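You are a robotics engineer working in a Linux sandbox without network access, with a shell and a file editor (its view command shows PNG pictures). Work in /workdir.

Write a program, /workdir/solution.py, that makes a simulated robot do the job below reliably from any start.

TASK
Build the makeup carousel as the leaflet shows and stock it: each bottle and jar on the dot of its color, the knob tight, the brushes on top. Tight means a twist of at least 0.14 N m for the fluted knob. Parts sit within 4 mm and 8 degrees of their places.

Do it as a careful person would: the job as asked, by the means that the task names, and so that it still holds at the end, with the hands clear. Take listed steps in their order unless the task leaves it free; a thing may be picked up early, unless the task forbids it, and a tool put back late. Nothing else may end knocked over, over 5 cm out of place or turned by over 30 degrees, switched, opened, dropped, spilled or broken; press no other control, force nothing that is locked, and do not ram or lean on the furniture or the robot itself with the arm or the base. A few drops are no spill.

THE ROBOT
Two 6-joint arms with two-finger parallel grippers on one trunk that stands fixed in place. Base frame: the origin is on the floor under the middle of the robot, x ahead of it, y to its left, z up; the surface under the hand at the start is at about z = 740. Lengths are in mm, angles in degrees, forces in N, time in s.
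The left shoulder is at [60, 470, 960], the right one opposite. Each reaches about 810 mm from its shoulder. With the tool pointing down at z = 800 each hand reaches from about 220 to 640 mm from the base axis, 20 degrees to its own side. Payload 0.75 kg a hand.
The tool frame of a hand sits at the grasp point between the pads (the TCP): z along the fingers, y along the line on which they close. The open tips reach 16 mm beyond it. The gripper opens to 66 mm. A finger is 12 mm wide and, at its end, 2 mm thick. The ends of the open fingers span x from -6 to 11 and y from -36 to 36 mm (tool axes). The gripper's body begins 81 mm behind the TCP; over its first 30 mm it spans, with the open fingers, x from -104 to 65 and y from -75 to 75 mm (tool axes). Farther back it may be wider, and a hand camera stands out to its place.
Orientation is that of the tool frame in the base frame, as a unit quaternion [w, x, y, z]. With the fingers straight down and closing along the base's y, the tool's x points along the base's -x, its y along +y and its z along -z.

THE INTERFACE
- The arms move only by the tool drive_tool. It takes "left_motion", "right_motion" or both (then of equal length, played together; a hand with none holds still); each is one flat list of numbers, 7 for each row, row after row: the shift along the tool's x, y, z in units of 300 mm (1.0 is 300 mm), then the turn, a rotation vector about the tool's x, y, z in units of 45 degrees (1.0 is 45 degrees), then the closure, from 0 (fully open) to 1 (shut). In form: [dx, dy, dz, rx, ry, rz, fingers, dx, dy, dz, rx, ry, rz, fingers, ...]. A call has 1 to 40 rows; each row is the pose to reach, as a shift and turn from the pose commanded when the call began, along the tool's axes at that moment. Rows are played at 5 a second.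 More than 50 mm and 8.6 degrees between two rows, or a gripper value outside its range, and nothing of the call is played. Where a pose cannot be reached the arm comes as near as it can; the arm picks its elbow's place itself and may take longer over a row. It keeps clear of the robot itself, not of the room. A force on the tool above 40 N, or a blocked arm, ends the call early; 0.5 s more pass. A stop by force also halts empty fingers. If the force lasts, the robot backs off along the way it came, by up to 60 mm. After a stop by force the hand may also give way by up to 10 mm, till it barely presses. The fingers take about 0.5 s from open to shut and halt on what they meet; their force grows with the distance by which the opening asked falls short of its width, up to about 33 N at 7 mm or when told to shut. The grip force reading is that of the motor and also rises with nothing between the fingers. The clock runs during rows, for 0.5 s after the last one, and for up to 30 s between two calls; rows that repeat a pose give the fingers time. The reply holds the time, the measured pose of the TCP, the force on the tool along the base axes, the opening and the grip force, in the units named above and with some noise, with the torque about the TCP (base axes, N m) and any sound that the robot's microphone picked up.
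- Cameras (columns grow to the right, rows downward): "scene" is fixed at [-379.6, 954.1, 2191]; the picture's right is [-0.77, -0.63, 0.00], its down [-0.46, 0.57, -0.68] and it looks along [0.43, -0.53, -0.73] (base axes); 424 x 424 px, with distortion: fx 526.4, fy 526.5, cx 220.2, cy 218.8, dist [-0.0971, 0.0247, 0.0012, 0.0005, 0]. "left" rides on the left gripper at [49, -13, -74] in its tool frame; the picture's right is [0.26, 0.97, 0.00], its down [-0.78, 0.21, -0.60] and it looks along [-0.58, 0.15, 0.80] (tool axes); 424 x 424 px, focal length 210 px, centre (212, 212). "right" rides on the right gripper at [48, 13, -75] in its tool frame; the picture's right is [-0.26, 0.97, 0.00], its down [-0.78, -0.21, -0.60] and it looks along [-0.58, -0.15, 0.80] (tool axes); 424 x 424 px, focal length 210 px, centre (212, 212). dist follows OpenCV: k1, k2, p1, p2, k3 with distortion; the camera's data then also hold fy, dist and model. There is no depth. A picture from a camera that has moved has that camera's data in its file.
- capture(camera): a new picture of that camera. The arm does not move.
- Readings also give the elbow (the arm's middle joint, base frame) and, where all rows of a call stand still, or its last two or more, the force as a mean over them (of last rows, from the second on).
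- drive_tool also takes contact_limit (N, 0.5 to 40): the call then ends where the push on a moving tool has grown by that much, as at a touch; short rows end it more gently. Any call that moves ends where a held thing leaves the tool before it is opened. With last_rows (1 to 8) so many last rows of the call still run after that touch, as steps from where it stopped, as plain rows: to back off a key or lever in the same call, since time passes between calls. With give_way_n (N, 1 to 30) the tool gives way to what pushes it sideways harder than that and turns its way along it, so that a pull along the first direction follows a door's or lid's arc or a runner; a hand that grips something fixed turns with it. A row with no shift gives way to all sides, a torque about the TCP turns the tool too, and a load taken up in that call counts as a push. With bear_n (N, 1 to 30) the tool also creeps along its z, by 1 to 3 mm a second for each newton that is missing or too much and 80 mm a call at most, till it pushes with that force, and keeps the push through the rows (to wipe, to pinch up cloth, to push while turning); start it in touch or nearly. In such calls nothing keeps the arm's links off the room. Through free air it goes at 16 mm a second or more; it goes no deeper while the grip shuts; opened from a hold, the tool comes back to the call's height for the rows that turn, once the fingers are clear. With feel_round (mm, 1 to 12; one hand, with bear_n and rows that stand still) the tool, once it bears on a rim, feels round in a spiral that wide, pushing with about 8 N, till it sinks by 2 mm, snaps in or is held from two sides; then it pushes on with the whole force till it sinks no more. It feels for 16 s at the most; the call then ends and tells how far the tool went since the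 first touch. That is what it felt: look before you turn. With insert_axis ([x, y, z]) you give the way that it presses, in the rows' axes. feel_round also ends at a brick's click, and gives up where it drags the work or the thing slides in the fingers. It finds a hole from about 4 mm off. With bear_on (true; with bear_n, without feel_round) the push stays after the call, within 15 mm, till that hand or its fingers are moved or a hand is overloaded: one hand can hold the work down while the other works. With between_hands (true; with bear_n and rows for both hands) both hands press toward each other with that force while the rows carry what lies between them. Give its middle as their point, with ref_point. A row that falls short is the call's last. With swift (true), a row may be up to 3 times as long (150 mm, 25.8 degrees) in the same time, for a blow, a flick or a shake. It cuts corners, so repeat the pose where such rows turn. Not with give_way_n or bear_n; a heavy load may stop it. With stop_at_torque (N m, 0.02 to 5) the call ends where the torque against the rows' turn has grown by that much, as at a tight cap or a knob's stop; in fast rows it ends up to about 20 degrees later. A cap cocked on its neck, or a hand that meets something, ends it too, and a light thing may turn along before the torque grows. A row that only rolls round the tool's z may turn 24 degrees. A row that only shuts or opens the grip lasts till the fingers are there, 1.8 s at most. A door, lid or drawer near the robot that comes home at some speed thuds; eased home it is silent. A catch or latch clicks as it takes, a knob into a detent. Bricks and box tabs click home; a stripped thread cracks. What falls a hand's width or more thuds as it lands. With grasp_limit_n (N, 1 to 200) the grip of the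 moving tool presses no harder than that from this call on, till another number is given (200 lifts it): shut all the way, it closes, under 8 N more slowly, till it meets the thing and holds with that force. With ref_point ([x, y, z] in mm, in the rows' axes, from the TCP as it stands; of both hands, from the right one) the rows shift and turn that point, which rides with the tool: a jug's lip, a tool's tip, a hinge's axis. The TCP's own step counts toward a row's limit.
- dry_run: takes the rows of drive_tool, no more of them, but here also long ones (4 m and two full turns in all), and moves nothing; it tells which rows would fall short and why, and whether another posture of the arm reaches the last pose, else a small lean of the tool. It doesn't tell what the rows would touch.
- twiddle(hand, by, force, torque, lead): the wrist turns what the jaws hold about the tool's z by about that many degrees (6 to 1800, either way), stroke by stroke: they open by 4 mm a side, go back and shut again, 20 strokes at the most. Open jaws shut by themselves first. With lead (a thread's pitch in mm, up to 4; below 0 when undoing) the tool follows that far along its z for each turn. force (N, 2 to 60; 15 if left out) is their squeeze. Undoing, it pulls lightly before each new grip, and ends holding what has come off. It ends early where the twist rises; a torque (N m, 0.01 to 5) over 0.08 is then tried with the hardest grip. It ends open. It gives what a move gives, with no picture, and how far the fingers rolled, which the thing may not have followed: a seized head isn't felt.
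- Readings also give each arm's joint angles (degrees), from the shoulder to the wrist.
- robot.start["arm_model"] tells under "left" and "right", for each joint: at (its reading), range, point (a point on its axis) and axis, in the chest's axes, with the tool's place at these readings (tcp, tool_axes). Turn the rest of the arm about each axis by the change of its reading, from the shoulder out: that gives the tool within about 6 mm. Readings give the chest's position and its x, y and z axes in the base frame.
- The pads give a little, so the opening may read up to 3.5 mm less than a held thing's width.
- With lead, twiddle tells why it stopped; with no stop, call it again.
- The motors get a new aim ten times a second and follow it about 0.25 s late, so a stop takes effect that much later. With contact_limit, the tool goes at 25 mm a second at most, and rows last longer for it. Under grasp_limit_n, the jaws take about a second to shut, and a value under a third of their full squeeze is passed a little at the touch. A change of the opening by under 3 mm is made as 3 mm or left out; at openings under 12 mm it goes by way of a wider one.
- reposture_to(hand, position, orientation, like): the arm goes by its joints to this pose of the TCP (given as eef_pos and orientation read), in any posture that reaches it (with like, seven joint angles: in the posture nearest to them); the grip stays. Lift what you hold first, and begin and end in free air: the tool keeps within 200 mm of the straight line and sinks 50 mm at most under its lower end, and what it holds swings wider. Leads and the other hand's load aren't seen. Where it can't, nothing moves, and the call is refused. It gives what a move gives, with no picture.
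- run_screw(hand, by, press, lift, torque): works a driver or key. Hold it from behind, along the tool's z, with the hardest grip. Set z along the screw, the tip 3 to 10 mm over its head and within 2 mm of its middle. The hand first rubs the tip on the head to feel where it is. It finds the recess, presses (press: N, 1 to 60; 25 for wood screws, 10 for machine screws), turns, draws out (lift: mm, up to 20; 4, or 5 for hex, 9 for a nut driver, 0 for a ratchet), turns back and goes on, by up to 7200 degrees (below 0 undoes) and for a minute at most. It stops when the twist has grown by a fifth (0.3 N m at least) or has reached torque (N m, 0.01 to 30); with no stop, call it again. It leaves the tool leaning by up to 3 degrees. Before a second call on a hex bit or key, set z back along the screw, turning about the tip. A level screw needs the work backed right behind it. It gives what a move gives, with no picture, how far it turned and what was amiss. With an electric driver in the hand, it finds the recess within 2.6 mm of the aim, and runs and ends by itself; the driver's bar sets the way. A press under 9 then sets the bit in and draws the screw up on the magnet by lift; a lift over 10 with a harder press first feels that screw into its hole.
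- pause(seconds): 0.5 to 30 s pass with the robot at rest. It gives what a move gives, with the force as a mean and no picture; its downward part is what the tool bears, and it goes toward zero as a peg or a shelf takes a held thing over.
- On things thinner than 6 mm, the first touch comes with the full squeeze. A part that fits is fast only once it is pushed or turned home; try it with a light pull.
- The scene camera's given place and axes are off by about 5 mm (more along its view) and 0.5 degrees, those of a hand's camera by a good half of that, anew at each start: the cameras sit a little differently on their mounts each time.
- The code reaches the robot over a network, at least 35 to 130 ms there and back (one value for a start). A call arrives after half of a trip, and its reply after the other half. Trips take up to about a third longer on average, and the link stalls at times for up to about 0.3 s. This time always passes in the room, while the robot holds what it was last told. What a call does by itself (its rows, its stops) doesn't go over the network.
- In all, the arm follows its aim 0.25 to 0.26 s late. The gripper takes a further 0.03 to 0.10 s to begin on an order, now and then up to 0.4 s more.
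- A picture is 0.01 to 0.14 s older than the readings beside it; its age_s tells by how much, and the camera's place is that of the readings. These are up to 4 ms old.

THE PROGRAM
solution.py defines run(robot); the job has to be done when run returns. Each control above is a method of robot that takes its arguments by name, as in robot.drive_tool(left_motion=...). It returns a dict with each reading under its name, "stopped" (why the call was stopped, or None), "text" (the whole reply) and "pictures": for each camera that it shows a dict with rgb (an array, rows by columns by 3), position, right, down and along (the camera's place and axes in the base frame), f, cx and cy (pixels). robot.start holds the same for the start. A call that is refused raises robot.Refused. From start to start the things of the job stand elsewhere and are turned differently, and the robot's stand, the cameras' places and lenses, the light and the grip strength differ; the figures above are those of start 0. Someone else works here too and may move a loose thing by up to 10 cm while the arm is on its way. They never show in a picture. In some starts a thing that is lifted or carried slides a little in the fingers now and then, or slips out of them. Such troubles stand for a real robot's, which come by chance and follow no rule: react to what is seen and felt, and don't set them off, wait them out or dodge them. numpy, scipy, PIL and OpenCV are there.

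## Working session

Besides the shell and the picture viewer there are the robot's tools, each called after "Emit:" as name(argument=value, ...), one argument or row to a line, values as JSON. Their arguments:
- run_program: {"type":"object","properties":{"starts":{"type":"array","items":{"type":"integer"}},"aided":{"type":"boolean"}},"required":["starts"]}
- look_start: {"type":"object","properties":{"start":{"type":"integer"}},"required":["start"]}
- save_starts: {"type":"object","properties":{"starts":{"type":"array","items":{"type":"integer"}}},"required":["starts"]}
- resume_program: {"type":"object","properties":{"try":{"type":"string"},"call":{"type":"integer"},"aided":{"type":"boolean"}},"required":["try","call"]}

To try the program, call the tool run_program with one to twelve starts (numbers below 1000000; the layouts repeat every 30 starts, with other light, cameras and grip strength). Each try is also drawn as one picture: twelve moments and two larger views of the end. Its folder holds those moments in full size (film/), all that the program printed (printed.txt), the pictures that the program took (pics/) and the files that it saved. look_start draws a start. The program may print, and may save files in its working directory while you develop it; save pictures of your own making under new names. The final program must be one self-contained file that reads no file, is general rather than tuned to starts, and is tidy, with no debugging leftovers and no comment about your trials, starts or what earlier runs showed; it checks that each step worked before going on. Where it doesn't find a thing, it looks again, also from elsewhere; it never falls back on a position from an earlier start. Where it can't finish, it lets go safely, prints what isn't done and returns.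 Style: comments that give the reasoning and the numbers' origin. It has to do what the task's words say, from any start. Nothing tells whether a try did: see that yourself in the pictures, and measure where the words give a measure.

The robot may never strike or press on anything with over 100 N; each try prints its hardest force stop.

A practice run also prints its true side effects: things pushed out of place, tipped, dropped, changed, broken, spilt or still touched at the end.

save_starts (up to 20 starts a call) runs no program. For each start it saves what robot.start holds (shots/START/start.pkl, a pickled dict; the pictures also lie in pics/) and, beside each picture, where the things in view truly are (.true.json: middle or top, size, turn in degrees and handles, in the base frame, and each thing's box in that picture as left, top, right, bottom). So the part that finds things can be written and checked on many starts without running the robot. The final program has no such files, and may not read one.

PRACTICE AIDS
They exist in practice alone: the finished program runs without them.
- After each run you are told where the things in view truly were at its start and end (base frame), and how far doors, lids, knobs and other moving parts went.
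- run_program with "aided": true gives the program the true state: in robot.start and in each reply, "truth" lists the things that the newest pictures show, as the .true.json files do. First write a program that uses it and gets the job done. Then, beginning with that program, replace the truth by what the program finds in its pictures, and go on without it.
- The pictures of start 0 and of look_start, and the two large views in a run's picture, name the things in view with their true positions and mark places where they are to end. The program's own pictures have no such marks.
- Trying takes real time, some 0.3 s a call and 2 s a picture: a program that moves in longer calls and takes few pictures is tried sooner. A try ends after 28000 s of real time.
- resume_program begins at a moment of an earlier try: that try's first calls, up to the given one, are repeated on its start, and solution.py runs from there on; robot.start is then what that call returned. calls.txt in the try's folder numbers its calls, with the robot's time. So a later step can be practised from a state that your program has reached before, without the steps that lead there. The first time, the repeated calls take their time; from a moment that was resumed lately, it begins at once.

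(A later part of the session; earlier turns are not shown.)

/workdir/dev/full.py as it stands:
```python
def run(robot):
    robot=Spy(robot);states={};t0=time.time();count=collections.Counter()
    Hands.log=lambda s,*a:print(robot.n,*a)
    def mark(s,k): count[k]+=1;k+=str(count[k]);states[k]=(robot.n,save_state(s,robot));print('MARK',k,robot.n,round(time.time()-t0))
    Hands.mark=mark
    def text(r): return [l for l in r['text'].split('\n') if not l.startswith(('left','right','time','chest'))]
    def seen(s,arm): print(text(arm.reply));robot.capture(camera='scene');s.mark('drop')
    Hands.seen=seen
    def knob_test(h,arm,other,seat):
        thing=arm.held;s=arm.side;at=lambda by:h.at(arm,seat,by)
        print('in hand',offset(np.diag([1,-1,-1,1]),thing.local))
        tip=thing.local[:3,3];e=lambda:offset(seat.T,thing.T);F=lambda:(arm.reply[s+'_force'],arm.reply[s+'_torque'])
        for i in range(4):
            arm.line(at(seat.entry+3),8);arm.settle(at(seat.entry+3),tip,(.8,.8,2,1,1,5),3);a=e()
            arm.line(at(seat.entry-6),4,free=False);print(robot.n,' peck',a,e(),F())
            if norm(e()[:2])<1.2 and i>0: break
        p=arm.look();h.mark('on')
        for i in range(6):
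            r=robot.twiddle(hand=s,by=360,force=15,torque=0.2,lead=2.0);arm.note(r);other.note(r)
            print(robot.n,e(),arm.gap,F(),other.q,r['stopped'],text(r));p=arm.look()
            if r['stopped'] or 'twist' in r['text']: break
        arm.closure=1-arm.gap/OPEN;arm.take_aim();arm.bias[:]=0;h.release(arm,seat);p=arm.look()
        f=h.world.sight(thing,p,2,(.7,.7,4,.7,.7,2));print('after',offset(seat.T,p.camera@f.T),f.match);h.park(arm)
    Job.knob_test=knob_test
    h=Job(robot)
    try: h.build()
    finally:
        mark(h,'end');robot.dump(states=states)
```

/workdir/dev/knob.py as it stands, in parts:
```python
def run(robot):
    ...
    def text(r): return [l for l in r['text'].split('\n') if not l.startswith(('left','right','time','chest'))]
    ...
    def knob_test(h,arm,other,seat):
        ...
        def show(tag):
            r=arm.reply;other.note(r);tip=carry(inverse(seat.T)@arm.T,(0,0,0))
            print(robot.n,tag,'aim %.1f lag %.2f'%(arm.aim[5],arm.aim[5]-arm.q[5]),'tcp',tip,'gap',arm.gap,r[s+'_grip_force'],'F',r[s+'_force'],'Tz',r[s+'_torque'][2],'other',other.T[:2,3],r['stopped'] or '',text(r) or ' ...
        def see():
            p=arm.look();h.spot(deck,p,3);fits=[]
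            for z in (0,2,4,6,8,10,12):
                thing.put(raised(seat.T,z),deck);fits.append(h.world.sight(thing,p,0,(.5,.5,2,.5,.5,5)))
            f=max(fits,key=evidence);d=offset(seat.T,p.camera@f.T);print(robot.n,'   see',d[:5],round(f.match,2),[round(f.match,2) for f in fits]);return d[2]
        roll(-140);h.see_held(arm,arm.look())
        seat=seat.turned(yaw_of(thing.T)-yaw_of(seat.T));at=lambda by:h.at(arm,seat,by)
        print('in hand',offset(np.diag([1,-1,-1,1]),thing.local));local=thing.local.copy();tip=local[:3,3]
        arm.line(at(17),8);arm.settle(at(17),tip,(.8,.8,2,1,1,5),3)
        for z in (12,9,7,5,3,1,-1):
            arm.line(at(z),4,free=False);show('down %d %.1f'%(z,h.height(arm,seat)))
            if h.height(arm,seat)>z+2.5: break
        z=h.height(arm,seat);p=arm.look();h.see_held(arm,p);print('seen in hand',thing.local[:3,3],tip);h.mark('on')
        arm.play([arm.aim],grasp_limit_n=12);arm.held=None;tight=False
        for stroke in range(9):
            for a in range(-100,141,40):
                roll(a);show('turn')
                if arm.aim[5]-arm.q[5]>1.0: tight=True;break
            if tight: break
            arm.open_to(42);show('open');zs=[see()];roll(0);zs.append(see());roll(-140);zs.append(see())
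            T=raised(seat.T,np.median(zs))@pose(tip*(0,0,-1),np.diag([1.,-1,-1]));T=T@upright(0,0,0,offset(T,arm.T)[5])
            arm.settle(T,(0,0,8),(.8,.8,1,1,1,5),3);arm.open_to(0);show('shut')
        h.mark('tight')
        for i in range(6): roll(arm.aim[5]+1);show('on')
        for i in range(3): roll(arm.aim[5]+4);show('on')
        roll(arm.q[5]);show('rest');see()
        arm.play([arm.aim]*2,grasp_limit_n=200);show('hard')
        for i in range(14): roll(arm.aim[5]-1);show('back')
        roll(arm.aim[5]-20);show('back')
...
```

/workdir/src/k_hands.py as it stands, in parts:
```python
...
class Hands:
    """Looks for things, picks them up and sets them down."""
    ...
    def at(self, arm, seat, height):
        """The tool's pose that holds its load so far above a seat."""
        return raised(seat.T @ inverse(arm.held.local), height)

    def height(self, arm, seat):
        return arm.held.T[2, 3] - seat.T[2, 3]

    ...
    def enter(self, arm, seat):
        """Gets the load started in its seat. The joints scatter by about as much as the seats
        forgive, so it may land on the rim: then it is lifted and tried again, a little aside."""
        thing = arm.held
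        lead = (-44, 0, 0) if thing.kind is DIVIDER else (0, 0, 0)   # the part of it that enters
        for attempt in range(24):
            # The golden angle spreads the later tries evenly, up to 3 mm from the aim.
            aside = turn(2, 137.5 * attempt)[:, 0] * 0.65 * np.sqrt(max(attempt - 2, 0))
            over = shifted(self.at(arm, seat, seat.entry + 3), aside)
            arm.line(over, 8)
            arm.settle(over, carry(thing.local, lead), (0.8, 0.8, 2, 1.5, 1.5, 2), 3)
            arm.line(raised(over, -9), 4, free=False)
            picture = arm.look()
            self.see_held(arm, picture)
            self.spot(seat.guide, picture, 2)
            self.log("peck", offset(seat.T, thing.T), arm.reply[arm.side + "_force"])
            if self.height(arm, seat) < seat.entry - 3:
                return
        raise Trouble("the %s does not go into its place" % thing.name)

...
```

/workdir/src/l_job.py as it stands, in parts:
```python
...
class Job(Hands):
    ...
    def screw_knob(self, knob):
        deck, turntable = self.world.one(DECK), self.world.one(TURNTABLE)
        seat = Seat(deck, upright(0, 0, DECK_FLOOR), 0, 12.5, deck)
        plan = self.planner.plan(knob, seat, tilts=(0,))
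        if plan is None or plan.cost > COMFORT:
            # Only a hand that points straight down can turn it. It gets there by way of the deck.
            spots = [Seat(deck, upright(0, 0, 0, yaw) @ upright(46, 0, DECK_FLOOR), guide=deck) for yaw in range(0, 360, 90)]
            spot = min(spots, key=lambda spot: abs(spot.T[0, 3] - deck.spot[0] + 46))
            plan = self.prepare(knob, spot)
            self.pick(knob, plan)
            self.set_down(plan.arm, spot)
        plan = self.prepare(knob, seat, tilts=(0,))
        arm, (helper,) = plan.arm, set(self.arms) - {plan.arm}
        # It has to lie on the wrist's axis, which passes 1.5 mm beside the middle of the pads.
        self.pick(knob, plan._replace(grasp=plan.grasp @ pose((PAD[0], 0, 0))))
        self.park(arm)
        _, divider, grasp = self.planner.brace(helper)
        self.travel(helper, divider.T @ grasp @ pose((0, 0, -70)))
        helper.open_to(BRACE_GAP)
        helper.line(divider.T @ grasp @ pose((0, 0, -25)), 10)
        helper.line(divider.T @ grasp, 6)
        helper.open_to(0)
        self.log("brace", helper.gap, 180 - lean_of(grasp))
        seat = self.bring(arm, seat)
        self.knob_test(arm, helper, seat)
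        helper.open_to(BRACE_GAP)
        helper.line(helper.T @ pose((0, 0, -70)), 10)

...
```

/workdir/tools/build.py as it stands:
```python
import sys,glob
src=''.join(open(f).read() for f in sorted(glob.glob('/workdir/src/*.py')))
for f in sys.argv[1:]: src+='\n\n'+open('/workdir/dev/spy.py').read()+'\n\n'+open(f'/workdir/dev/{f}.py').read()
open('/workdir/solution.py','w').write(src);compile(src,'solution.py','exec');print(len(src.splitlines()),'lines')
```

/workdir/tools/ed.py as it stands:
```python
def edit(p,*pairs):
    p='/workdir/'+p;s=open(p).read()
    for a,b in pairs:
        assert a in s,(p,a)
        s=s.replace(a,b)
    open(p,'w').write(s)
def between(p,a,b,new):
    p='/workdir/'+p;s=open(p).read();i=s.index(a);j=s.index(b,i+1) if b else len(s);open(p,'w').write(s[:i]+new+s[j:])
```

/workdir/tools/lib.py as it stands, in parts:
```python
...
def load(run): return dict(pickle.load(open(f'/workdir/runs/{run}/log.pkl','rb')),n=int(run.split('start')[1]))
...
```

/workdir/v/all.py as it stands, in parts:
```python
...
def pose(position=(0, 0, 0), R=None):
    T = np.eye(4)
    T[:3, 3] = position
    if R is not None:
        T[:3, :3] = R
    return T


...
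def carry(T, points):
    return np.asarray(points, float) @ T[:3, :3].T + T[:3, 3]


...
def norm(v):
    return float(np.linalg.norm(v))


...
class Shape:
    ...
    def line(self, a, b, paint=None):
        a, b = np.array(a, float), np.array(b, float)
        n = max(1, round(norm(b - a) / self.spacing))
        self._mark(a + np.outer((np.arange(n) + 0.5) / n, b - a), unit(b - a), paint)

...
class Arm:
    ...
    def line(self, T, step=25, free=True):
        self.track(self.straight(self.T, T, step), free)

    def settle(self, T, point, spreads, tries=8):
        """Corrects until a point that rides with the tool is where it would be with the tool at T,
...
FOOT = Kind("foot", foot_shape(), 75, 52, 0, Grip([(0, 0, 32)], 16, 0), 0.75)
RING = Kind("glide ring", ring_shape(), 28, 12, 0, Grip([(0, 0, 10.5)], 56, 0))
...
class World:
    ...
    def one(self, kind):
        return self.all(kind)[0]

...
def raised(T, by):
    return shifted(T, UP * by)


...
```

```bash
cd /workdir/tools; cat > jumps.py <<'E'
"""true moves of things that no shut hand was near"""
import sys,pickle,numpy as np,glob,os
def jumps(run):
    L=pickle.load(open(f'/workdir/runs/{run}/log.pkl','rb'));last=None;prev=None
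    for i,(n,kw,r) in enumerate(L['log']):
        if n=='capture' or not r.get('truth') or 'left_eef_pos' not in r: continue
        tr=r['truth']
        if last and [t['name'] for t in tr]==[t['name'] for t in last]:
            for a,b in zip(last,tr):
                d=np.subtract(b['centre'],a['centre']);dy=(b['yaw']-a['yaw']+180)%360-180
                if np.linalg.norm(d)>3 or abs(dy)>5 or abs(b.get('tilt',0)-a.get('tilt',0))>8:
                    near=[min(np.linalg.norm(np.subtract(x[s+'_eef_pos'],t['centre'])) for x,t in((prev,a),(r,b))) for s in('left','right')]
                    shut=[max(x[s+'_grip_force'] for x in(prev,r))>5 for s in('left','right')]
                    carried=any(s and np.linalg.norm(np.subtract(r[sd+'_eef_pos'],b['centre']))<75 and np.linalg.norm(np.subtract(prev[sd+'_eef_pos'],a['centre']))<75 and abs(np.linalg.norm(np.subtract(r[sd+'_eef_pos'],b['centre']))-np.linalg.norm(np.subtract(prev[sd+'_eef_pos'],a['centre'])))<3 for s,sd in zip(shut,('left','right')))
                    if not carried: print(run,i+L['base'],r['time'],a['name'],a['centre'],d,'yaw',dy,'tilt',b.get('tilt'),'near',np.round(near),shut)
        last,prev=tr,r
for run in sys.argv[1:]:
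    if os.path.exists(f'/workdir/runs/{run}/log.pkl'): jumps(run)
E
python3 jumps.py $(ls ../runs | tail -22) 2>&1 | cut -c1-170; python3 - <<'E'
import pickle
L=pickle.load(open('/workdir/runs/026_start3/log.pkl','rb'))
for i in (320,321,323,330): print([t for t in L['log'][i][2]['truth'] if t['name']=='top deck'])
E
```

```text
Traceback (most recent call last):
  File "/workdir/tools/jumps.py", line 18, in <module>
    if os.path.exists(f'/workdir/runs/{run}/log.pkl'): jumps(run)
                                                       ~~~~~^^^^^
  File "/workdir/tools/jumps.py", line 15, in jumps
    if not carried: print(run,i+L['base'],r['time'],a['name'],a['centre'],d,'yaw',dy,'tilt',b.get('tilt'),'near',np.round(near),shut)
                                ~^^^^^^^^
KeyError: 'base'
[{'name': 'top deck', 'centre': [346.0, -45.0, 883.0], 'size': [140.0, 140.0, 20.0], 'yaw': 159.0, 'tilt': 0, 'foot_top_z': [873.0, 893.0]}]
[{'name': 'top deck', 'centre': [348.0, -39.0, 886.0], 'size': [140.0, 140.0, 20.0], 'yaw': 137.0, 'tilt': 9, 'foot_top_z': [862.0, 910.0]}]
[{'name': 'top deck', 'centre': [348.0, -39.0, 886.0], 'size': [140.0, 140.0, 20.0], 'yaw': 137.0, 'tilt': 9, 'foot_top_z': [862.0, 910.0]}]
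[{'name': 'top deck', 'centre': [348.0, -39.0, 886.0], 'size': [140.0, 140.0, 20.0], 'yaw': 138.0, 'tilt': 9, 'foot_top_z': [862.0, 910.0]}]
```

```bash
cd /workdir/tools; sed -i "s/i+L\['base'\]/i+L.get('base',0)/" jumps.py; python3 jumps.py $(ls ../runs | tail -17) 2>&1 | cut -c1-170
```

```text
012_start7 159 253.3 carousel foot [436.0, 141.0, 770.0] [ 0.  0. -4.] yaw 0.0 tilt 0 near [ 11. 702.] [True, False]
017_start7 163 318.2 big turntable [329.0, -34.0, 794.0] [-1.  1. -9.] yaw 0.0 tilt 0 near [ 11. 527.] [True, False]
018_start7 340 619.9 nail lacquer [261.0, 11.0, 808.0] [2. 3. 1.] yaw -2.0 tilt 1 near [162. 553.] [True, False]
018_start7 340 619.9 nail lacquer [248.0, -39.0, 808.0] [0. 3. 1.] yaw -2.0 tilt 1 near [171. 511.] [True, False]
018_start7 340 619.9 balm jar [334.0, -114.0, 791.0] [-3.  1.  0.] yaw -2.0 tilt 1 near [136. 460.] [True, False]
018_start7 340 619.9 perfume bottle [346.0, 42.0, 811.0] [ 3.  0. -1.] yaw -2.0 tilt 1 near [107. 580.] [True, False]
018_start7 352 632.1 foundation bottle [396.0, -79.0, 812.0] [1. 3. 0.] yaw 2.0 tilt 0 near [ 67. 484.] [True, False]
019_start7 358 637.9 foundation bottle [366.0, -53.0, 791.0] [-11.  -6.  -2.] yaw 0.0 tilt 103 near [113. 632.] [False, False]
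019_start7 359 640.3 foundation bottle [355.0, -59.0, 789.0] [ 0. -1. -4.] yaw 65.0 tilt 90 near [232. 632.] [False, False]
019_start7 380 671.7 foundation bottle [355.0, -60.0, 785.0] [1. 0. 0.] yaw 16.0 tilt 90 near [116. 633.] [True, False]
019_start7 382 677.1 foundation bottle [356.0, -60.0, 785.0] [0. 0. 0.] yaw 13.0 tilt 90 near [115. 633.] [True, False]
019_start7 383 680.1 foundation bottle [356.0, -60.0, 785.0] [0. 0. 0.] yaw -11.0 tilt 90 near [115. 633.] [True, False]
019_start7 384 681.4 foundation bottle [356.0, -60.0, 785.0] [0. 1. 0.] yaw -17.0 tilt 90 near [ 86. 633.] [True, False]
019_start7 384 681.4 grooved column [332.0, -40.0, 862.0] [-8. 16. -6.] yaw -2.0 tilt 9 near [  9. 615.] [True, False]
021_start7 182 351.9 grooved column [328.0, -33.0, 865.0] [  0.  -1. -14.] yaw 0.0 tilt 0 near [ 33. 492.] [True, False]
024_start7 245 472.7 big turntable [330.0, -32.0, 785.0] [0. 0. 1.] yaw 6.0 tilt 3 near [582.  80.] [False, True]
024_start7 245 472.7 balm jar [383.0, -94.0, 791.0] [ 6.  4. -1.] yaw 5.0 tilt 3 near [637.  56.] [False, True]
024_start7 246 474.3 balm jar [341.0, -112.0, 792.0] [0. 1. 3.] yaw 0.0 tilt 12 near [648.  16.] [False, True]
024_start7 271 518.7 balm jar [341.0, -111.0, 794.0] [ 0. -2. -4.] yaw 1.0 tilt 4 near [649.  96.] [False, True]
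024_start7 273 522.1 balm jar [342.0, -112.0, 791.0] [-4. -2. -1.] yaw -2.0 tilt 4 near [651.  95.] [False, True]
024_start7 274 523.3 balm jar [338.0, -114.0, 790.0] [3. 1. 1.] yaw 1.0 tilt 0 near [652.  95.] [False, True]
024_start7 275 525.4 balm jar [341.0, -113.0, 791.0] [-8. -1. -1.] yaw -5.0 tilt 1 near [652.  85.] [False, True]
025_start3 256 519.2 balm jar [399.0, -104.0, 791.0] [-2. -3. -1.] yaw -2.0 tilt 3 near [647. 125.] [False, True]
025_start3 284 561.8 nail lacquer [283.0, -99.0, 807.0] [-3.  1. -2.] yaw 0.0 tilt 3 near [628.  60.] [False, True]
025_start3 284 561.8 balm jar [397.0, -107.0, 789.0] [-1.  0.  4.] yaw 0.0 tilt 3 near [648. 151.] [False, True]
025_start3 331 644.2 nail lacquer [281.0, -95.0, 808.0] [ 2. -2.  2.] yaw 2.0 tilt 1 near [624. 166.] [False, True]
025_start3 555 1017.6 foundation bottle [407.0, 9.0, 812.0] [-3.  1.  0.] yaw 3.0 tilt 0 near [161. 560.] [True, True]
025_start3 555 1017.6 perfume bottle [314.0, 28.0, 810.0] [-3. -3.  1.] yaw 1.0 tilt 0 near [ 76. 564.] [True, True]
025_start3 555 1017.6 divider [322.0, -100.0, 821.0] [ 1. -3.  0.] yaw 1.0 tilt 0 near [119. 451.] [True, True]
026_start3 321 626.1 top deck [346.0, -45.0, 883.0] [2. 6. 3.] yaw -22.0 tilt 9 near [124.  44.] [True, True]
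026_start3 331 642.8 top deck [348.0, -39.0, 886.0] [ 3. -8.  0.] yaw 7.0 tilt 9 near [125.  40.] [True, True]
026_start3 339 655.5 top deck [351.0, -48.0, 886.0] [3. 7. 2.] yaw 1.0 tilt 3 near [130.  15.] [True, False]
```

```bash
cd /workdir; cat > /tmp/e.py <<'E'
import sys;sys.path.insert(0,'tools')
from ed import *
edit('src/k_hands.py',
("""        for attempt in range(24):
""","""        # A push outside the glide ring rocks the turntable by up to 3 degrees, and the rim with it.
        lever = norm(carry(seat.T, lead)[:2] - self.world.one(FOOT).spot)
        rim = seat.entry - np.radians(3) * lever * (lever > RING.radius)
        for attempt in range(24):
"""),
("arm.line(raised(over, -9), 4, free=False)","arm.line(raised(over, rim - seat.entry - 9), 4, free=False)"),
("if self.height(arm, seat) < seat.entry - 3:","if self.height(arm, seat) < rim - 3:"))
edit('src/l_job.py',("0, 12.5, deck)","0, 13.5, deck)"))
edit('dev/knob.py',
("""        arm.line(at(17),8);arm.settle(at(17),tip,(.8,.8,2,1,1,5),3)
        for z in (12,9,7,5,3,1,-1):
""","""        Hands.log=lambda s,*a:print(robot.n,*a)
        h.enter(arm,seat);Hands.log=lambda s,*a:None
        for z in (6,4,2,0,-2):
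"""),
("pose(tip*(0,0,-1),","pose(tip*(0,0,1),"),
("zs.append(see())\n            T=","zs.append(see());zs=[np.clip(np.median(zs),z-4,z+1)];z=zs[0]\n            T="),
("r['stopped'] or '',text(r) or '')","r['stopped'] or '',text(r) or '',[(t['centre'],t['yaw'],t['tilt']) for t in r['truth'] if t['name']=='top deck'])"))
E
python3 /tmp/e.py; python3 tools/build.py knob
```

```text
2057 lines
```

Emit:
run_program(
  starts=[5],
  aided=true,
)

```text
start 5: the program ran to its end; ended at 1002 s after 585 calls; force stops 0; side effects: none; picture: runs/027_start5/film.png
truly, at the start (base frame, mm): carousel foot middle [512.0, 113.0, 766.0], turned -6.0 degrees; glide ring middle [359.0, 166.0, 746.0], turned 2.0 degrees; big turntable middle [466.0, 489.0, 759.0], turned 177.0 degrees; nail lacquer middle [252.0, -96.0, 777.0], turned -23.0 degrees; nail lacquer middle [316.0, -9.0, 777.0], turned 41.0 degrees; balm jar middle [387.0, -29.0, 760.0], turned 115.0 degrees; balm jar middle [258.0, 67.0, 760.0], turned -102.0 degrees; foundation bottle middle [376.0, -289.0, 781.0], turned -30.0 degrees; foundation bottle middle [305.0, -282.0, 781.0], turned -62.0 degrees; perfume bottle middle [313.0, -187.0, 779.0], turned -27.0 degrees; grooved column middle [500.0, 284.0, 801.0], turned -108.0 degrees; divider middle [504.0, -212.0, 794.0], turned -28.0 degrees; divider middle [491.0, -237.0, 794.0], turned 152.0 degrees; divider middle [477.0, -262.0, 794.0], turned -28.0 degrees; divider middle [464.0, -286.0, 794.0], turned 152.0 degrees; top deck middle [590.0, -75.0, 750.0], turned 177.0 degrees
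truly, at the end (base frame, mm): big turntable middle [393.0, -34.0, 785.0], turned -111.0 degrees; nail lacquer middle [252.0, -96.0, 777.0], turned -23.0 degrees; nail lacquer middle [331.0, -385.0, 777.0], turned -96.0 degrees; balm jar middle [436.0, -414.0, 760.0], turned 115.0 degrees; balm jar middle [258.0, 67.0, 760.0], turned -102.0 degrees; foundation bottle middle [376.0, -289.0, 781.0], turned -30.0 degrees; foundation bottle middle [305.0, -282.0, 781.0], turned -62.0 degrees; perfume bottle middle [313.0, -187.0, 779.0], turned -27.0 degrees; grooved column middle [393.0, -34.0, 832.0], turned 158.0 degrees; divider middle [504.0, -212.0, 794.0], turned -28.0 degrees; divider middle [491.0, -237.0, 794.0], turned 152.0 degrees; divider middle [477.0, -262.0, 794.0], turned -28.0 degrees; divider middle [337.0, -13.0, 821.0], turned 160.0 degrees; top deck middle [392.0, -34.0, 883.0], turned -113.0 degrees; kabuki brush middle [290.0, 210.0, 775.0], turned -133.0 degrees; kabuki brush middle [289.0, 330.0, 775.0], turned -80.0 degrees
in aim 134.2 lag 2.52 tcp [-0.79 -0.43 35.82] gap 28.7 19.7 F [-2.9, -4.0, -0.5] Tz 0.45 other [287.98   0.97]   [([392.0, -34.0, 883.0], -114.0, 0)]
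562 again aim 137.2 lag 2.11 tcp [-0.5  -1.03 35.93] gap 28.7 19.3 F [-9.4, -11.9, -0.7] Tz 0.36 other [287.97   1.04]   [([391.0, -34.0, 883.0], -114.0, 0)]
563 again aim 140.2 lag 1.83 tcp [-1.71 -0.03 35.58] gap 28.7 20.2 F [8.4, 11.6, 7.7] Tz 0.3 other [288.31   1.25]   [([392.0, -34.0, 883.0], -114.0, 0)]
564 again aim 142.2 lag 1.71 tcp [-1.79 -0.19 35.53] gap 28.7 20.5 F [0.7, 1.4, 1.4] Tz 0.25 other [288.22   1.24]   [([392.0, -34.0, 883.0], -114.0, 0)]
565 again aim 144.2 lag 1.81 tcp [-1.58 -0.28 35.61] gap 28.7 20.0 F [-2.8, -4.3, 0.8] Tz 0.24 other [288.22   1.24]   [([392.0, -34.0, 883.0], -114.0, 0)]
566 again aim 146.2 lag 1.10 tcp [-1.63 -0.19 35.46] gap 28.7 19.4 F [3.1, 4.2, 2.4] Tz 0.19 other [288.22   1.24]   [([392.0, -34.0, 883.0], -114.0, 0)]
567 again aim 148.2 lag 1.20 tcp [-1.55 -0.07 35.49] gap 28.6 19.3 F [7.3, 8.0, 4.0] Tz 0.26 other [288.22   1.24]   [([392.0, -34.0, 883.0], -114.0, 0)]
568 again aim 150.2 lag 1.61 tcp [-1.53 -0.08 35.4 ] gap 28.6 19.1 F [6.7, 8.5, 4.4] Tz 0.26 other [288.31   1.24]   [([392.0, -34.0, 883.0], -114.0, 0)]
569 again aim 152.2 lag 2.03 tcp [-1.46 -0.22 35.39] gap 28.6 19.6 F [2.0, 0.9, 1.0] Tz 0.29 other [288.23   1.27]   [([392.0, -34.0, 883.0], -114.0, 0)]
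570 again aim 155.2 lag 2.29 tcp [-1.42 -0.23 35.38] gap 28.6 19.0 F [-1.2, -3.0, -0.5] Tz 0.34 other [288.22   1.27]   [([392.0, -34.0, 883.0], -114.0, 0)]
571 again aim 158.2 lag 2.53 tcp [-1.42 -0.17 35.38] gap 28.6 19.6 F [-0.7, -2.0, 0.6] Tz 0.36 other [288.41   1.35]   [([392.0, -34.0, 883.0], -114.0, 0)]
572 again aim 161.2 lag 2.02 tcp [-1.7  -0.06 35.5 ] gap 28.7 20.0 F [4.4, 6.5, 2.9] Tz 0.34 other [288.4    1.34]   [([391.0, -35.0, 883.0], -114.0, 1)]
573 again aim 164.2 lag 1.72 tcp [-0.63 -0.82 36.12] gap 28.7 19.9 F [-6.3, -9.6, -0.6] Tz 0.27 other [288.31   1.33]   [([391.0, -36.0, 883.0], -115.0, 1)]
574 again aim 166.2 lag 1.63 tcp [-0.62 -0.63 36.01] gap 28.7 19.8 F [-3.5, -5.9, -0.4] Tz 0.23 other [288.41   1.43]   [([391.0, -35.0, 883.0], -114.0, 1)]
575 rest aim 164.6 lag 0.09 tcp [-1.46  0.22 35.57] gap 28.7 19.8 F [4.7, 6.6, 3.7] Tz 0.0 other [288.5    1.44]   [([391.0, -34.0, 883.0], -114.0, 0)]
577    see [-0.17 -0.   -0.54  0.27  0.12] 0.83 [0.83, 0.8, 0.73, 0.37, 0.34, 0.29, 0.3]
580    see [-0.41 -0.56 -0.01  0.25 -0.02] 0.76 [0.72, 0.76, 0.63, 0.31, 0.4, 0.48, 0.51]
```

```bash
cd /workdir; sed -e 's/other.*//' -e 's/F \[[^,]*,[^,]*,/Fz/' -e 's/gap//' runs/027_start5/printed.txt | cut -c1-110 | head -190; python3 tools/jumps.py 027_start5
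```

```text
MARK glide ring1 154 282
MARK turntable1 226 399
MARK column1 261 465
MARK divider1 290 535
MARK deck1 315 582
in hand [ -0.42  -0.14 -37.86   0.29   0.03 -89.55]
367 held [ 0.09  0.12 -0.08  0.1   0.42 -0.06] 0.84 0.41
367 spot deck [-0.38 -0.51  0.16  0.39] 0.62 0.49
367 peck [ 0.36 -0.16  6.39  0.15 -0.05 -0.66] [-3.7, -4.4, 0.1]
368 down 6 6.4 aim -140.5 lag -0.57 tcp [-0.45  0.88 44.19]  28.7 19.9 Fz -1.4] Tz -0.06 
369 down 4 6.4 aim -140.5 lag -0.36 tcp [-0.51  1.   44.21]  28.7 19.8 Fz 1.7] Tz 0.0 
370 down 2 6.3 aim -140.5 lag -0.22 tcp [-0.01  1.15 44.05]  28.7 20.1 Fz 3.3] Tz 0.03 
seen in hand [-0.1   0.19 37.74] [-0.42  0.14 37.86]
MARK on1 371 748
373 turn aim -100.0 lag 0.39 tcp [ 0.61  0.24 44.48]  28.9 12.3 Fz -1.5] Tz 0.1 
374 turn aim -60.0 lag 0.59 tcp [ 0.51  0.35 43.91]  28.9 12.0 Fz 0.2] Tz 0.05 
375 turn aim -20.0 lag 0.19 tcp [ 0.64  0.01 45.8 ]  28.9 12.3 Fz -2.4] Tz 0.08 
376 turn aim 20.0 lag 0.27 tcp [ 0.43 -0.04 43.68]  28.9 12.0 Fz 0.5] Tz 0.04 
377 turn aim 60.0 lag 0.30 tcp [ 0.1   0.04 43.6 ]  28.9 12.6 Fz 1.3] Tz 0.07 
378 turn aim 100.0 lag 0.39 tcp [ 0.08 -0.35 45.67]  28.9 12.1 Fz -5.1] Tz 0.06 
379 turn aim 140.0 lag 0.40 tcp [-0.18  0.13 45.63]  28.9 12.2 Fz 0.3] Tz 0.05 
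380 open aim 140.0 lag 0.21 tcp [-0.86 -0.14 44.37]  41.8 0.0 Fz -1.0] Tz 0.05 
381    see [ 0.52 -0.09  5.56  0.09  0.57] 0.79 [0.38, 0.36, 0.79, 0.79, 0.78, 0.77, 0.76]
384    see [ 0.26  0.12  5.38 -0.36 -0.03] 0.8 [0.4, 0.78, 0.79, 0.8, 0.79, 0.8, 0.64]
387    see [ 0.59  0.1   5.07  0.24 -0.08] 0.89 [0.89, 0.89, 0.89, 0.89, 0.86, 0.62, 0.46]
391 shut aim -139.6 lag 0.12 tcp [ 0.66 -0.32 40.63]  28.7 11.5 Fz 5.0] Tz 0.0 
392 turn aim -100.0 lag 0.47 tcp [ 0.23 -0.58 40.58]  28.7 11.5 Fz 1.4] Tz 0.06 
393 turn aim -60.0 lag 0.35 tcp [ 0.02 -0.09 40.42]  28.7 11.7 Fz -0.5] Tz 0.03 
394 turn aim -20.0 lag 0.49 tcp [ 0.45  0.39 40.31]  28.7 11.6 Fz -0.7] Tz 0.05 
395 turn aim 20.0 lag 0.50 tcp [ 0.95  0.67 40.3 ]  28.7 11.6 Fz 0.2] Tz 0.09 
396 turn aim 60.0 lag 0.31 tcp [ 1.41  0.61 40.3 ]  28.7 11.2 Fz -0.7] Tz 0.06 
397 turn aim 100.0 lag 0.57 tcp [ 1.64  0.36 40.2 ]  28.7 11.2 Fz 0.6] Tz 0.0 
398 turn aim 140.0 lag 0.39 tcp [ 1.71 -0.11 40.32]  28.7 11.8 Fz 0.6] Tz 0.03 
399 open aim 140.0 lag 0.01 tcp [ 1.59 -0.07 40.34]  41.8 0.0 Fz -0.3] Tz 0.03 
400    see [ 0.5  -0.13  5.1   0.25  0.51] 0.81 [0.34, 0.77, 0.8, 0.81, 0.81, 0.8, 0.75]
403    see [ 0.17  0.15  4.09 -0.26 -0.  ] 0.84 [0.84, 0.83, 0.82, 0.81, 0.81, 0.71, 0.36]
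406    see [0.64 0.22 3.99 0.28 0.29] 0.81 [0.81, 0.8, 0.81, 0.81, 0.79, 0.39, 0.38]
410 shut aim -139.3 lag 0.22 tcp [ 0.28  0.07 43.65]  29.1 11.6 Fz 3.7] Tz 0.03 
411 turn aim -100.0 lag 0.69 tcp [ 0.12 -0.28 43.62]  29.1 11.8 Fz -0.6] Tz 0.03 
412 turn aim -60.0 lag 0.28 tcp [ 0.02 -0.21 43.54]  29.1 11.9 Fz -0.3] Tz 0.05 
413 turn aim -20.0 lag 0.37 tcp [ 0.27  0.19 43.4 ]  29.1 12.1 Fz 0.3] Tz 0.07 
414 turn aim 20.0 lag 0.37 tcp [ 0.71  0.27 43.57]  29.1 12.0 Fz 0.9] Tz 0.05 
415 turn aim 60.0 lag 0.38 tcp [ 0.27  1.22 43.46]  29.1 11.6 Fz 7.3] Tz 0.08 
416 turn aim 100.0 lag 0.20 tcp [ 0.53  0.83 43.36]  29.1 11.1 Fz 0.1] Tz 0.06 
417 turn aim 140.0 lag 0.56 tcp [ 0.32  0.49 43.14]  29.1 11.5 Fz 2.8] Tz 0.05 
418 open aim 140.0 lag 0.06 tcp [-0.04  0.83 42.04]  42.0 0.0 Fz 2.4] Tz 0.04 
419    see [0.53 0.01 3.55 0.46 0.34] 0.81 [0.75, 0.81, 0.79, 0.81, 0.8, 0.72, 0.35]
422    see [ 0.33 -0.03  2.22 -0.07  0.04] 0.82 [0.82, 0.8, 0.78, 0.78, 0.39, 0.33, 0.32]
425    see [ 1.03 -0.38  3.6   0.32  0.25] 0.89 [0.87, 0.89, 0.88, 0.89, 0.83, 0.66, 0.39]
429 shut aim -139.6 lag -0.07 tcp [ 0.88 -2.27 37.89]  28.7 11.5 Fz 0.5] Tz -0.03 
430 turn aim -100.0 lag 0.47 tcp [ 0.47 -2.52 37.99]  28.9 11.9 Fz -1.1] Tz 0.03 
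431 turn aim -60.0 lag 0.37 tcp [ 0.61 -2.06 37.89]  28.9 11.5 Fz 1.2] Tz 0.04 
432 turn aim -20.0 lag 0.29 tcp [ 1.39 -1.32 38.03]  28.7 11.6 Fz 0.8] Tz 0.04 
433 turn aim 20.0 lag 0.48 tcp [ 1.92 -0.58 38.04]  28.7 11.5 Fz -1.7] Tz 0.06 
434 turn aim 60.0 lag 0.18 tcp [ 2.21 -0.3  37.88]  28.7 12.2 Fz 1.1] Tz 0.04 
435 turn aim 100.0 lag 0.08 tcp [ 2.32 -0.46 37.84]  28.7 11.4 Fz 0.3] Tz 0.05 
436 turn aim 140.0 lag 0.52 tcp [ 2.32 -1.01 37.33]  28.7 12.1 Fz -0.1] Tz 0.04 
437 open aim 140.0 lag 0.12 tcp [ 2.32 -1.   37.33]  41.8 0.1 Fz 0.2] Tz 0.02 
438    see [ 0.66 -0.45  2.88  0.32  0.47] 0.83 [0.6, 0.83, 0.83, 0.81, 0.77, 0.78, 0.34]
441    see [-0.06  0.09  2.01 -0.07  0.09] 0.87 [0.87, 0.82, 0.8, 0.74, 0.68, 0.31, 0.31]
444    see [0.74 0.21 2.25 0.32 0.1 ] 0.79 [0.79, 0.77, 0.79, 0.78, 0.39, 0.35, 0.38]
448 shut aim -139.5 lag 0.02 tcp [-0.01  2.43 43.67]  28.9 11.4 Fz 1.6] Tz 0.02 
449 turn aim -100.0 lag 0.37 tcp [ 0.14  2.95 43.57]  28.9 11.8 Fz 2.8] Tz 0.03 
450 turn aim -60.0 lag 0.39 tcp [-0.12  2.8  43.44]  28.9 11.1 Fz 2.5] Tz 0.04 
451 turn aim -20.0 lag 0.42 tcp [-0.1   1.73 43.36]  28.9 11.6 Fz -0.8] Tz 0.04 
452 turn aim 20.0 lag 0.27 tcp [-1.28  1.7  43.42]  28.7 11.8 Fz 1.1] Tz 0.06 
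453 turn aim 60.0 lag 0.30 tcp [-1.65  1.84 43.26]  28.9 11.4 Fz 1.4] Tz 0.07 
454 turn aim 100.0 lag 0.36 tcp [-1.52  1.66 43.11]  28.9 11.5 Fz 2.8] Tz 0.06 
455 turn aim 140.0 lag 0.51 tcp [-1.45  2.33 42.91]  28.9 11.0 Fz 0.5] Tz 0.08 
456 open aim 140.0 lag 0.20 tcp [-1.53  2.34 42.91]  41.8 0.2 Fz -0.5] Tz 0.05 
457    see [0.59 0.19 1.59 0.03 0.45] 0.85 [0.85, 0.83, 0.84, 0.81, 0.78, 0.31, 0.38]
460    see [ 0.45 -0.27  0.87 -0.24  0.06] 0.82 [0.81, 0.8, 0.82, 0.41, 0.39, 0.4, 0.35]
463    see [ 0.21 -0.01  1.51  0.02  0.07] 0.91 [0.89, 0.91, 0.88, 0.88, 0.42, 0.38, 0.39]
466 shut aim -139.6 lag 0.05 tcp [-0.43  0.63 39.99]  29.1 11.8 Fz 1.7] Tz -0.01 
467 turn aim -100.0 lag 0.28 tcp [-0.41  0.82 39.97]  29.1 11.6 Fz 4.1] Tz 0.02 
468 turn aim -60.0 lag 0.60 tcp [-0.45  0.99 39.59]  29.1 11.7 Fz 6.5] Tz 0.07 
469 turn aim -20.0 lag 0.27 tcp [-0.45  0.64 39.53]  29.1 11.5 Fz 3.3] Tz 0.06 
470 turn aim 20.0 lag 0.17 tcp [-0.6   0.56 39.4 ]  29.1 11.4 Fz 2.0] Tz 0.08 
471 turn aim 60.0 lag 0.48 tcp [-0.93  0.69 39.37]  29.1 11.3 Fz 5.7] Tz 0.07 
472 turn aim 100.0 lag 0.49 tcp [-0.74  0.39 39.31]  29.1 11.4 Fz 2.4] Tz 0.03 
473 turn aim 140.0 lag 0.09 tcp [-0.63  0.48 39.19]  29.1 11.5 Fz 0.3] Tz 0.05 
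474 open aim 140.0 lag 0.10 tcp [-0.76  0.39 39.19]  42.0 0.0 Fz -0.1] Tz 0.03 
475    see [ 0.53 -0.09  0.59 -0.12  0.44] 0.78 [0.78, 0.78, 0.74, 0.71, 0.7, 0.29, 0.34]
478    see [ 0.17  0.5   0.55 -0.22 -0.01] 0.79 [0.79, 0.79, 0.79, 0.64, 0.36, 0.33, 0.37]
481    see [0.23 0.16 0.6  0.07 0.05] 0.9 [0.9, 0.89, 0.87, 0.68, 0.33, 0.35, 0.36]
485 shut aim -139.5 lag 0.03 tcp [-0.59  0.2  39.5 ]  28.7 11.5 Fz 5.9] Tz 0.06 
486 turn aim -100.0 lag 0.39 tcp [-0.82 -0.01 39.36]  28.7 12.2 Fz 1.4] Tz 0.06 
487 turn aim -60.0 lag 0.42 tcp [-0.72  0.05 39.07]  28.7 11.5 Fz 0.0] Tz 0.05 
488 turn aim -20.0 lag 0.28 tcp [-0.36  0.02 39.1 ]  28.7 11.9 Fz -0.2] Tz 0.03 
489 turn aim 20.0 lag 0.30 tcp [-0.54  0.56 38.95]  28.7 12.1 Fz 1.1] Tz 0.08 
490 turn aim 60.0 lag 0.28 tcp [-0.18  0.59 38.88]  28.7 12.3 Fz -0.3] Tz 0.04 
491 turn aim 100.0 lag 0.29 tcp [ 0.2   0.34 38.57]  28.7 12.3 Fz 0.5] Tz 0.03 
492 turn aim 140.0 lag 0.38 tcp [ 0.36  0.11 38.34]  28.7 12.0 Fz 0.4] Tz 0.04 
493 open aim 140.0 lag 0.09 tcp [ 0.29  0.12 38.43]  41.8 0.1 Fz 0.8] Tz 0.03 
494    see [ 0.4   0.13 -0.15 -0.06  0.29] 0.85 [0.85, 0.85, 0.85, 0.81, 0.25, 0.36, 0.35]
497    see [ 0.29 -0.15 -0.63 -0.16 -0.13] 0.8 [0.8, 0.79, 0.72, 0.31, 0.36, 0.34, 0.36]
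500    see [ 0.04  0.08 -0.19  0.01 -0.02] 0.82 [0.81, 0.82, 0.81, 0.38, 0.36, 0.37, 0.44]
503 shut aim -139.8 lag 0.02 tcp [-0.29  0.13 37.01]  29.1 11.8 Fz 2.2] Tz -0.04 
504 turn aim -100.0 lag 0.45 tcp [-0.42  0.25 36.73]  29.1 11.7 Fz 1.1] Tz 0.05 
505 turn aim -60.0 lag 0.47 tcp [-0.37  0.05 36.4 ]  29.1 11.5 Fz 3.9] Tz 0.07 
506 turn aim -20.0 lag 0.30 tcp [-0.38  0.11 36.19]  29.1 11.5 Fz 6.7] Tz 0.07 
507 turn aim 20.0 lag 0.27 tcp [-0.62 -0.06 36.08]  29.1 11.5 Fz 5.0] Tz 0.01 
508 turn aim 60.0 lag 0.75 tcp [-0.54  0.09 35.91]  28.9 11.6 Fz 0.2] Tz 0.11 
509 turn aim 100.0 lag 1.21 tcp [-0.64 -0.34 35.96]  28.9 11.4 Fz -0.6] Tz 0.21 
MARK tight1 509 1406
510 on aim 101.0 lag 1.29 tcp [-0.71 -0.32 35.96]  28.7 11.1 Fz 0.5] Tz 0.2 
511 on aim 102.0 lag 1.18 tcp [-0.74 -0.39 35.97]  28.9 11.1 Fz 0.1] Tz 0.25 
512 on aim 103.0 lag 1.39 tcp [-0.72 -0.43 35.95]  28.9 11.2 Fz 1.4] Tz 0.28 
513 on aim 104.0 lag 1.49 tcp [-0.74 -0.38 35.98]  28.9 11.0 Fz 1.2] Tz 0.27 
514 on aim 105.0 lag 1.40 tcp [-0.68 -0.44 35.97]  28.9 11.5 Fz -0.4] Tz 0.24 
515 on aim 106.0 lag 1.36 tcp [-0.67 -0.42 35.97]  29.1 11.7 Fz 0.5] Tz 0.22 
516 on aim 110.0 lag 1.07 tcp [-0.61 -0.24 35.9 ]  29.1 12.2 Fz 2.0] Tz 0.22 
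517 on aim 114.0 lag 0.88 tcp [-0.8  -0.73 35.99]  29.1 11.0 Fz 0.0] Tz 0.17 
518 on aim 118.0 lag 0.77 tcp [-0.66 -0.56 36.01]  28.9 11.3 Fz -0.3] Tz 0.14 
519 rest aim 117.2 lag -0.00 tcp [-0.71 -0.51 36.02]  28.9 11.2 Fz -0.6] Tz 0.02 
520    see [-0.42 -0.04 -0.79  0.11 -0.08] 0.86 [0.86, 0.81, 0.25, 0.27, 0.28, 0.3, 0.26]
521 hard aim 117.2 lag 0.03 tcp [-0.74 -0.49 35.97]  28.6 19.3 Fz -0.4] Tz 0.04 
522 back aim 116.2 lag -0.50 tcp [-0.69 -0.53 36.  ]  28.6 19.9 Fz 0.7] Tz -0.03 
523 back aim 115.2 lag -0.48 tcp [-0.53 -0.66 35.98]  28.6 19.4 Fz -0.2] Tz -0.02 
524 back aim 114.2 lag -0.39 tcp [-0.7  -0.29 35.87]  28.6 19.4 Fz -0.9] Tz -0.01 
525 back aim 113.2 lag -0.68 tcp [-0.71 -0.3  35.96]  28.6 19.9 Fz 0.3] Tz -0.03 
526 back aim 112.2 lag -0.78 tcp [-0.7  -0.3  35.96]  28.6 19.9 Fz 0.4] Tz -0.1 
527 back aim 111.2 lag -1.20 tcp [-0.77 -0.28 35.87]  28.6 19.3 Fz -0.3] Tz -0.15 
528 back aim 110.2 lag -1.70 tcp [-0.88 -0.37 35.86]  28.6 19.3 Fz -0.9] Tz -0.21 
529 back aim 109.2 lag -1.79 tcp [-0.94 -0.21 35.89]  28.6 19.5 Fz 2.3] Tz -0.27 
530 back aim 108.2 lag -1.88 tcp [-0.91 -0.25 35.87]  28.6 20.1 Fz 2.9] Tz -0.27 
531 back aim 107.2 lag -1.69 tcp [-0.86 -0.31 35.94]  28.6 19.1 Fz 2.3] Tz -0.28 
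532 back aim 106.2 lag -1.56 tcp [-0.79 -0.33 35.94]  28.6 19.5 Fz -0.3] Tz -0.24 
533 back aim 105.2 lag -1.41 tcp [-0.81 -0.26 35.95]  28.6 19.2 Fz -0.3] Tz -0.22 
534 back aim 104.2 lag -1.59 tcp [-0.81 -0.29 36.  ]  28.6 19.5 Fz -0.4] Tz -0.2 
535 back aim 103.2 lag -1.30 tcp [-0.8  -0.29 35.99]  28.6 19.3 Fz -0.1] Tz -0.25 
536 back aim 83.2 lag -0.70 tcp [-0.81 -0.33 35.97]  28.6 19.8 Fz -0.5] Tz -0.06 
537 again aim 85.2 lag 0.20 tcp [-0.81 -0.32 35.94]  28.6 19.2 Fz 0.1] Tz 0.05 
538 again aim 87.2 lag 0.23 tcp [-0.83 -0.32 35.95]  28.6 19.7 Fz 0.8] Tz 0.04 
539 again aim 89.2 lag 0.43 tcp [-0.83 -0.32 35.96]  28.6 19.2 Fz 1.2] Tz 0.04 
540 again aim 91.2 lag 0.20 tcp [-0.86 -0.38 35.96]  28.6 19.5 Fz 0.1] Tz 0.04 
541 again aim 93.2 lag 0.29 tcp [-0.83 -0.31 35.96]  28.6 19.2 Fz -0.4] Tz 0.03 
542 again aim 95.2 lag 0.23 tcp [-0.85 -0.31 35.97]  28.6 19.7 Fz 4.2] Tz 0.08 
543 again aim 97.2 lag 0.52 tcp [-0.74 -0.34 35.95]  28.6 19.7 Fz -0.2] Tz 0.08 
544 again aim 99.2 lag 0.64 tcp [-0.78 -0.31 35.98]  28.6 19.5 Fz 0.4] Tz 0.1 
545 again aim 101.2 lag 0.70 tcp [-0.7  -0.34 35.92]  28.6 19.4 Fz -0.5] Tz 0.09 
546 again aim 103.2 lag 0.70 tcp [-0.73 -0.3  35.87]  28.6 19.5 Fz 0.6] Tz 0.12 
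547 again aim 105.2 lag 0.91 tcp [-0.74 -0.3  35.88]  28.6 19.6 Fz 1.3] Tz 0.13 
548 again aim 107.2 lag 0.93 tcp [-0.75 -0.3  35.88]  28.6 19.5 Fz -0.1] Tz 0.15 
549 again aim 109.2 lag 1.08 tcp [-0.74 -0.28 35.89]  28.6 19.5 Fz 0.5] Tz 0.16 
550 again aim 111.2 lag 1.29 tcp [-0.71 -0.31 35.87]  28.6 19.7 Fz -0.3] Tz 0.18 
551 again aim 113.2 lag 1.40 tcp [-0.72 -0.31 35.88]  28.6 19.4 Fz 1.2] Tz 0.18 
552 again aim 115.2 lag 1.30 tcp [-0.72 -0.3  35.88]  28.6 19.7 Fz 1.4] Tz 0.22 
553 again aim 117.2 lag 1.10 tcp [-0.72 -0.28 35.8 ]  28.6 19.3 Fz 1.6] Tz 0.25 
554 again aim 119.2 lag 1.43 tcp [-1.02 -0.12 35.79]  28.6 19.3 Fz 8.3] Tz 0.23 
555 again aim 121.2 lag 1.79 tcp [-0.89 -0.19 35.78]  28.6 19.3 Fz 0.9] Tz 0.26 
556 again aim 123.2 lag 1.81 tcp [-0.89 -0.18 35.79]  28.6 19.9 Fz 1.2] Tz 0.28 
557 again aim 125.2 lag 1.83 tcp [-0.74 -0.58 35.91]  28.6 19.1 Fz -0.4] Tz 0.27 
558 again aim 127.2 lag 1.90 tcp [-0.73 -0.56 35.92]  28.6 19.4 Fz -0.4] Tz 0.29 
559 again aim 129.2 lag 1.61 tcp [-0.8  -0.48 35.8 ]  28.6 19.3 Fz -0.3] Tz 0.27 
560 again aim 131.2 lag 2.18 tcp [-0.78 -0.45 35.81]  28.6 19.4 Fz -0.4] Tz 0.32 
561 again aim 134.2 lag 2.52 tcp [-0.79 -0.43 35.82]  28.7 19.7 Fz -0.5] Tz 0.45 
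562 again aim 137.2 lag 2.11 tcp [-0.5  -1.03 35.93]  28.7 19.3 Fz -0.7] Tz 0.36 
563 again aim 140.2 lag 1.83 tcp [-1.71 -0.03 35.58]  28.7 20.2 Fz 7.7] Tz 0.3 
564 again aim 142.2 lag 1.71 tcp [-1.79 -0.19 35.53]  28.7 20.5 Fz 1.4] Tz 0.25 
565 again aim 144.2 lag 1.81 tcp [-1.58 -0.28 35.61]  28.7 20.0 Fz 0.8] Tz 0.24 
566 again aim 146.2 lag 1.10 tcp [-1.63 -0.19 35.46]  28.7 19.4 Fz 2.4] Tz 0.19 
567 again aim 148.2 lag 1.20 tcp [-1.55 -0.07 35.49]  28.6 19.3 Fz 4.0] Tz 0.26 
568 again aim 150.2 lag 1.61 tcp [-1.53 -0.08 35.4 ]  28.6 19.1 Fz 4.4] Tz 0.26 
569 again aim 152.2 lag 2.03 tcp [-1.46 -0.22 35.39]  28.6 19.6 Fz 1.0] Tz 0.29 
570 again aim 155.2 lag 2.29 tcp [-1.42 -0.23 35.38]  28.6 19.0 Fz -0.5] Tz 0.34 
571 again aim 158.2 lag 2.53 tcp [-1.42 -0.17 35.38]  28.6 19.6 Fz 0.6] Tz 0.36 
572 again aim 161.2 lag 2.02 tcp [-1.7  -0.06 35.5 ]  28.7 20.0 Fz 2.9] Tz 0.34 
573 again aim 164.2 lag 1.72 tcp [-0.63 -0.82 36.12]  28.7 19.9 Fz -0.6] Tz 0.27 
574 again aim 166.2 lag 1.63 tcp [-0.62 -0.63 36.01]  28.7 19.8 Fz -0.4] Tz 0.23 
575 rest aim 164.6 lag 0.09 tcp [-1.46  0.22 35.57]  28.7 19.8 Fz 3.7] Tz 0.0 
577    see [-0.17 -0.   -0.54  0.27  0.12] 0.83 [0.83, 0.8, 0.73, 0.37, 0.34, 0.29, 0.3]
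580    see [-0.41 -0.56 -0.01  0.25 -0.02] 0.76 [0.72, 0.76, 0.63, 0.31, 0.4, 0.48, 0.51]
027_start5 141 297.7 glide ring [386.0, 100.0, 893.0] [   7. -131.  -47.] yaw 71.0 tilt 1 near [ 16. 509.] [True, False]
027_start5 170 347.5 big turntable [503.0, 418.0, 934.0] [ -85. -425.    6.] yaw 57.0 tilt 2 near [ 10. 501.] [True, False]
027_start5 237 434.0 grooved column [499.0, 284.0, 802.0] [ -34. -181.  141.] yaw -51.0 tilt 4 near [ 36. 614.] [True, False]
027_start5 238 437.6 grooved column [465.0, 103.0, 943.0] [ -73. -135.  -52.] yaw -40.0 tilt 1 near [ 41. 489.] [True, False]
```

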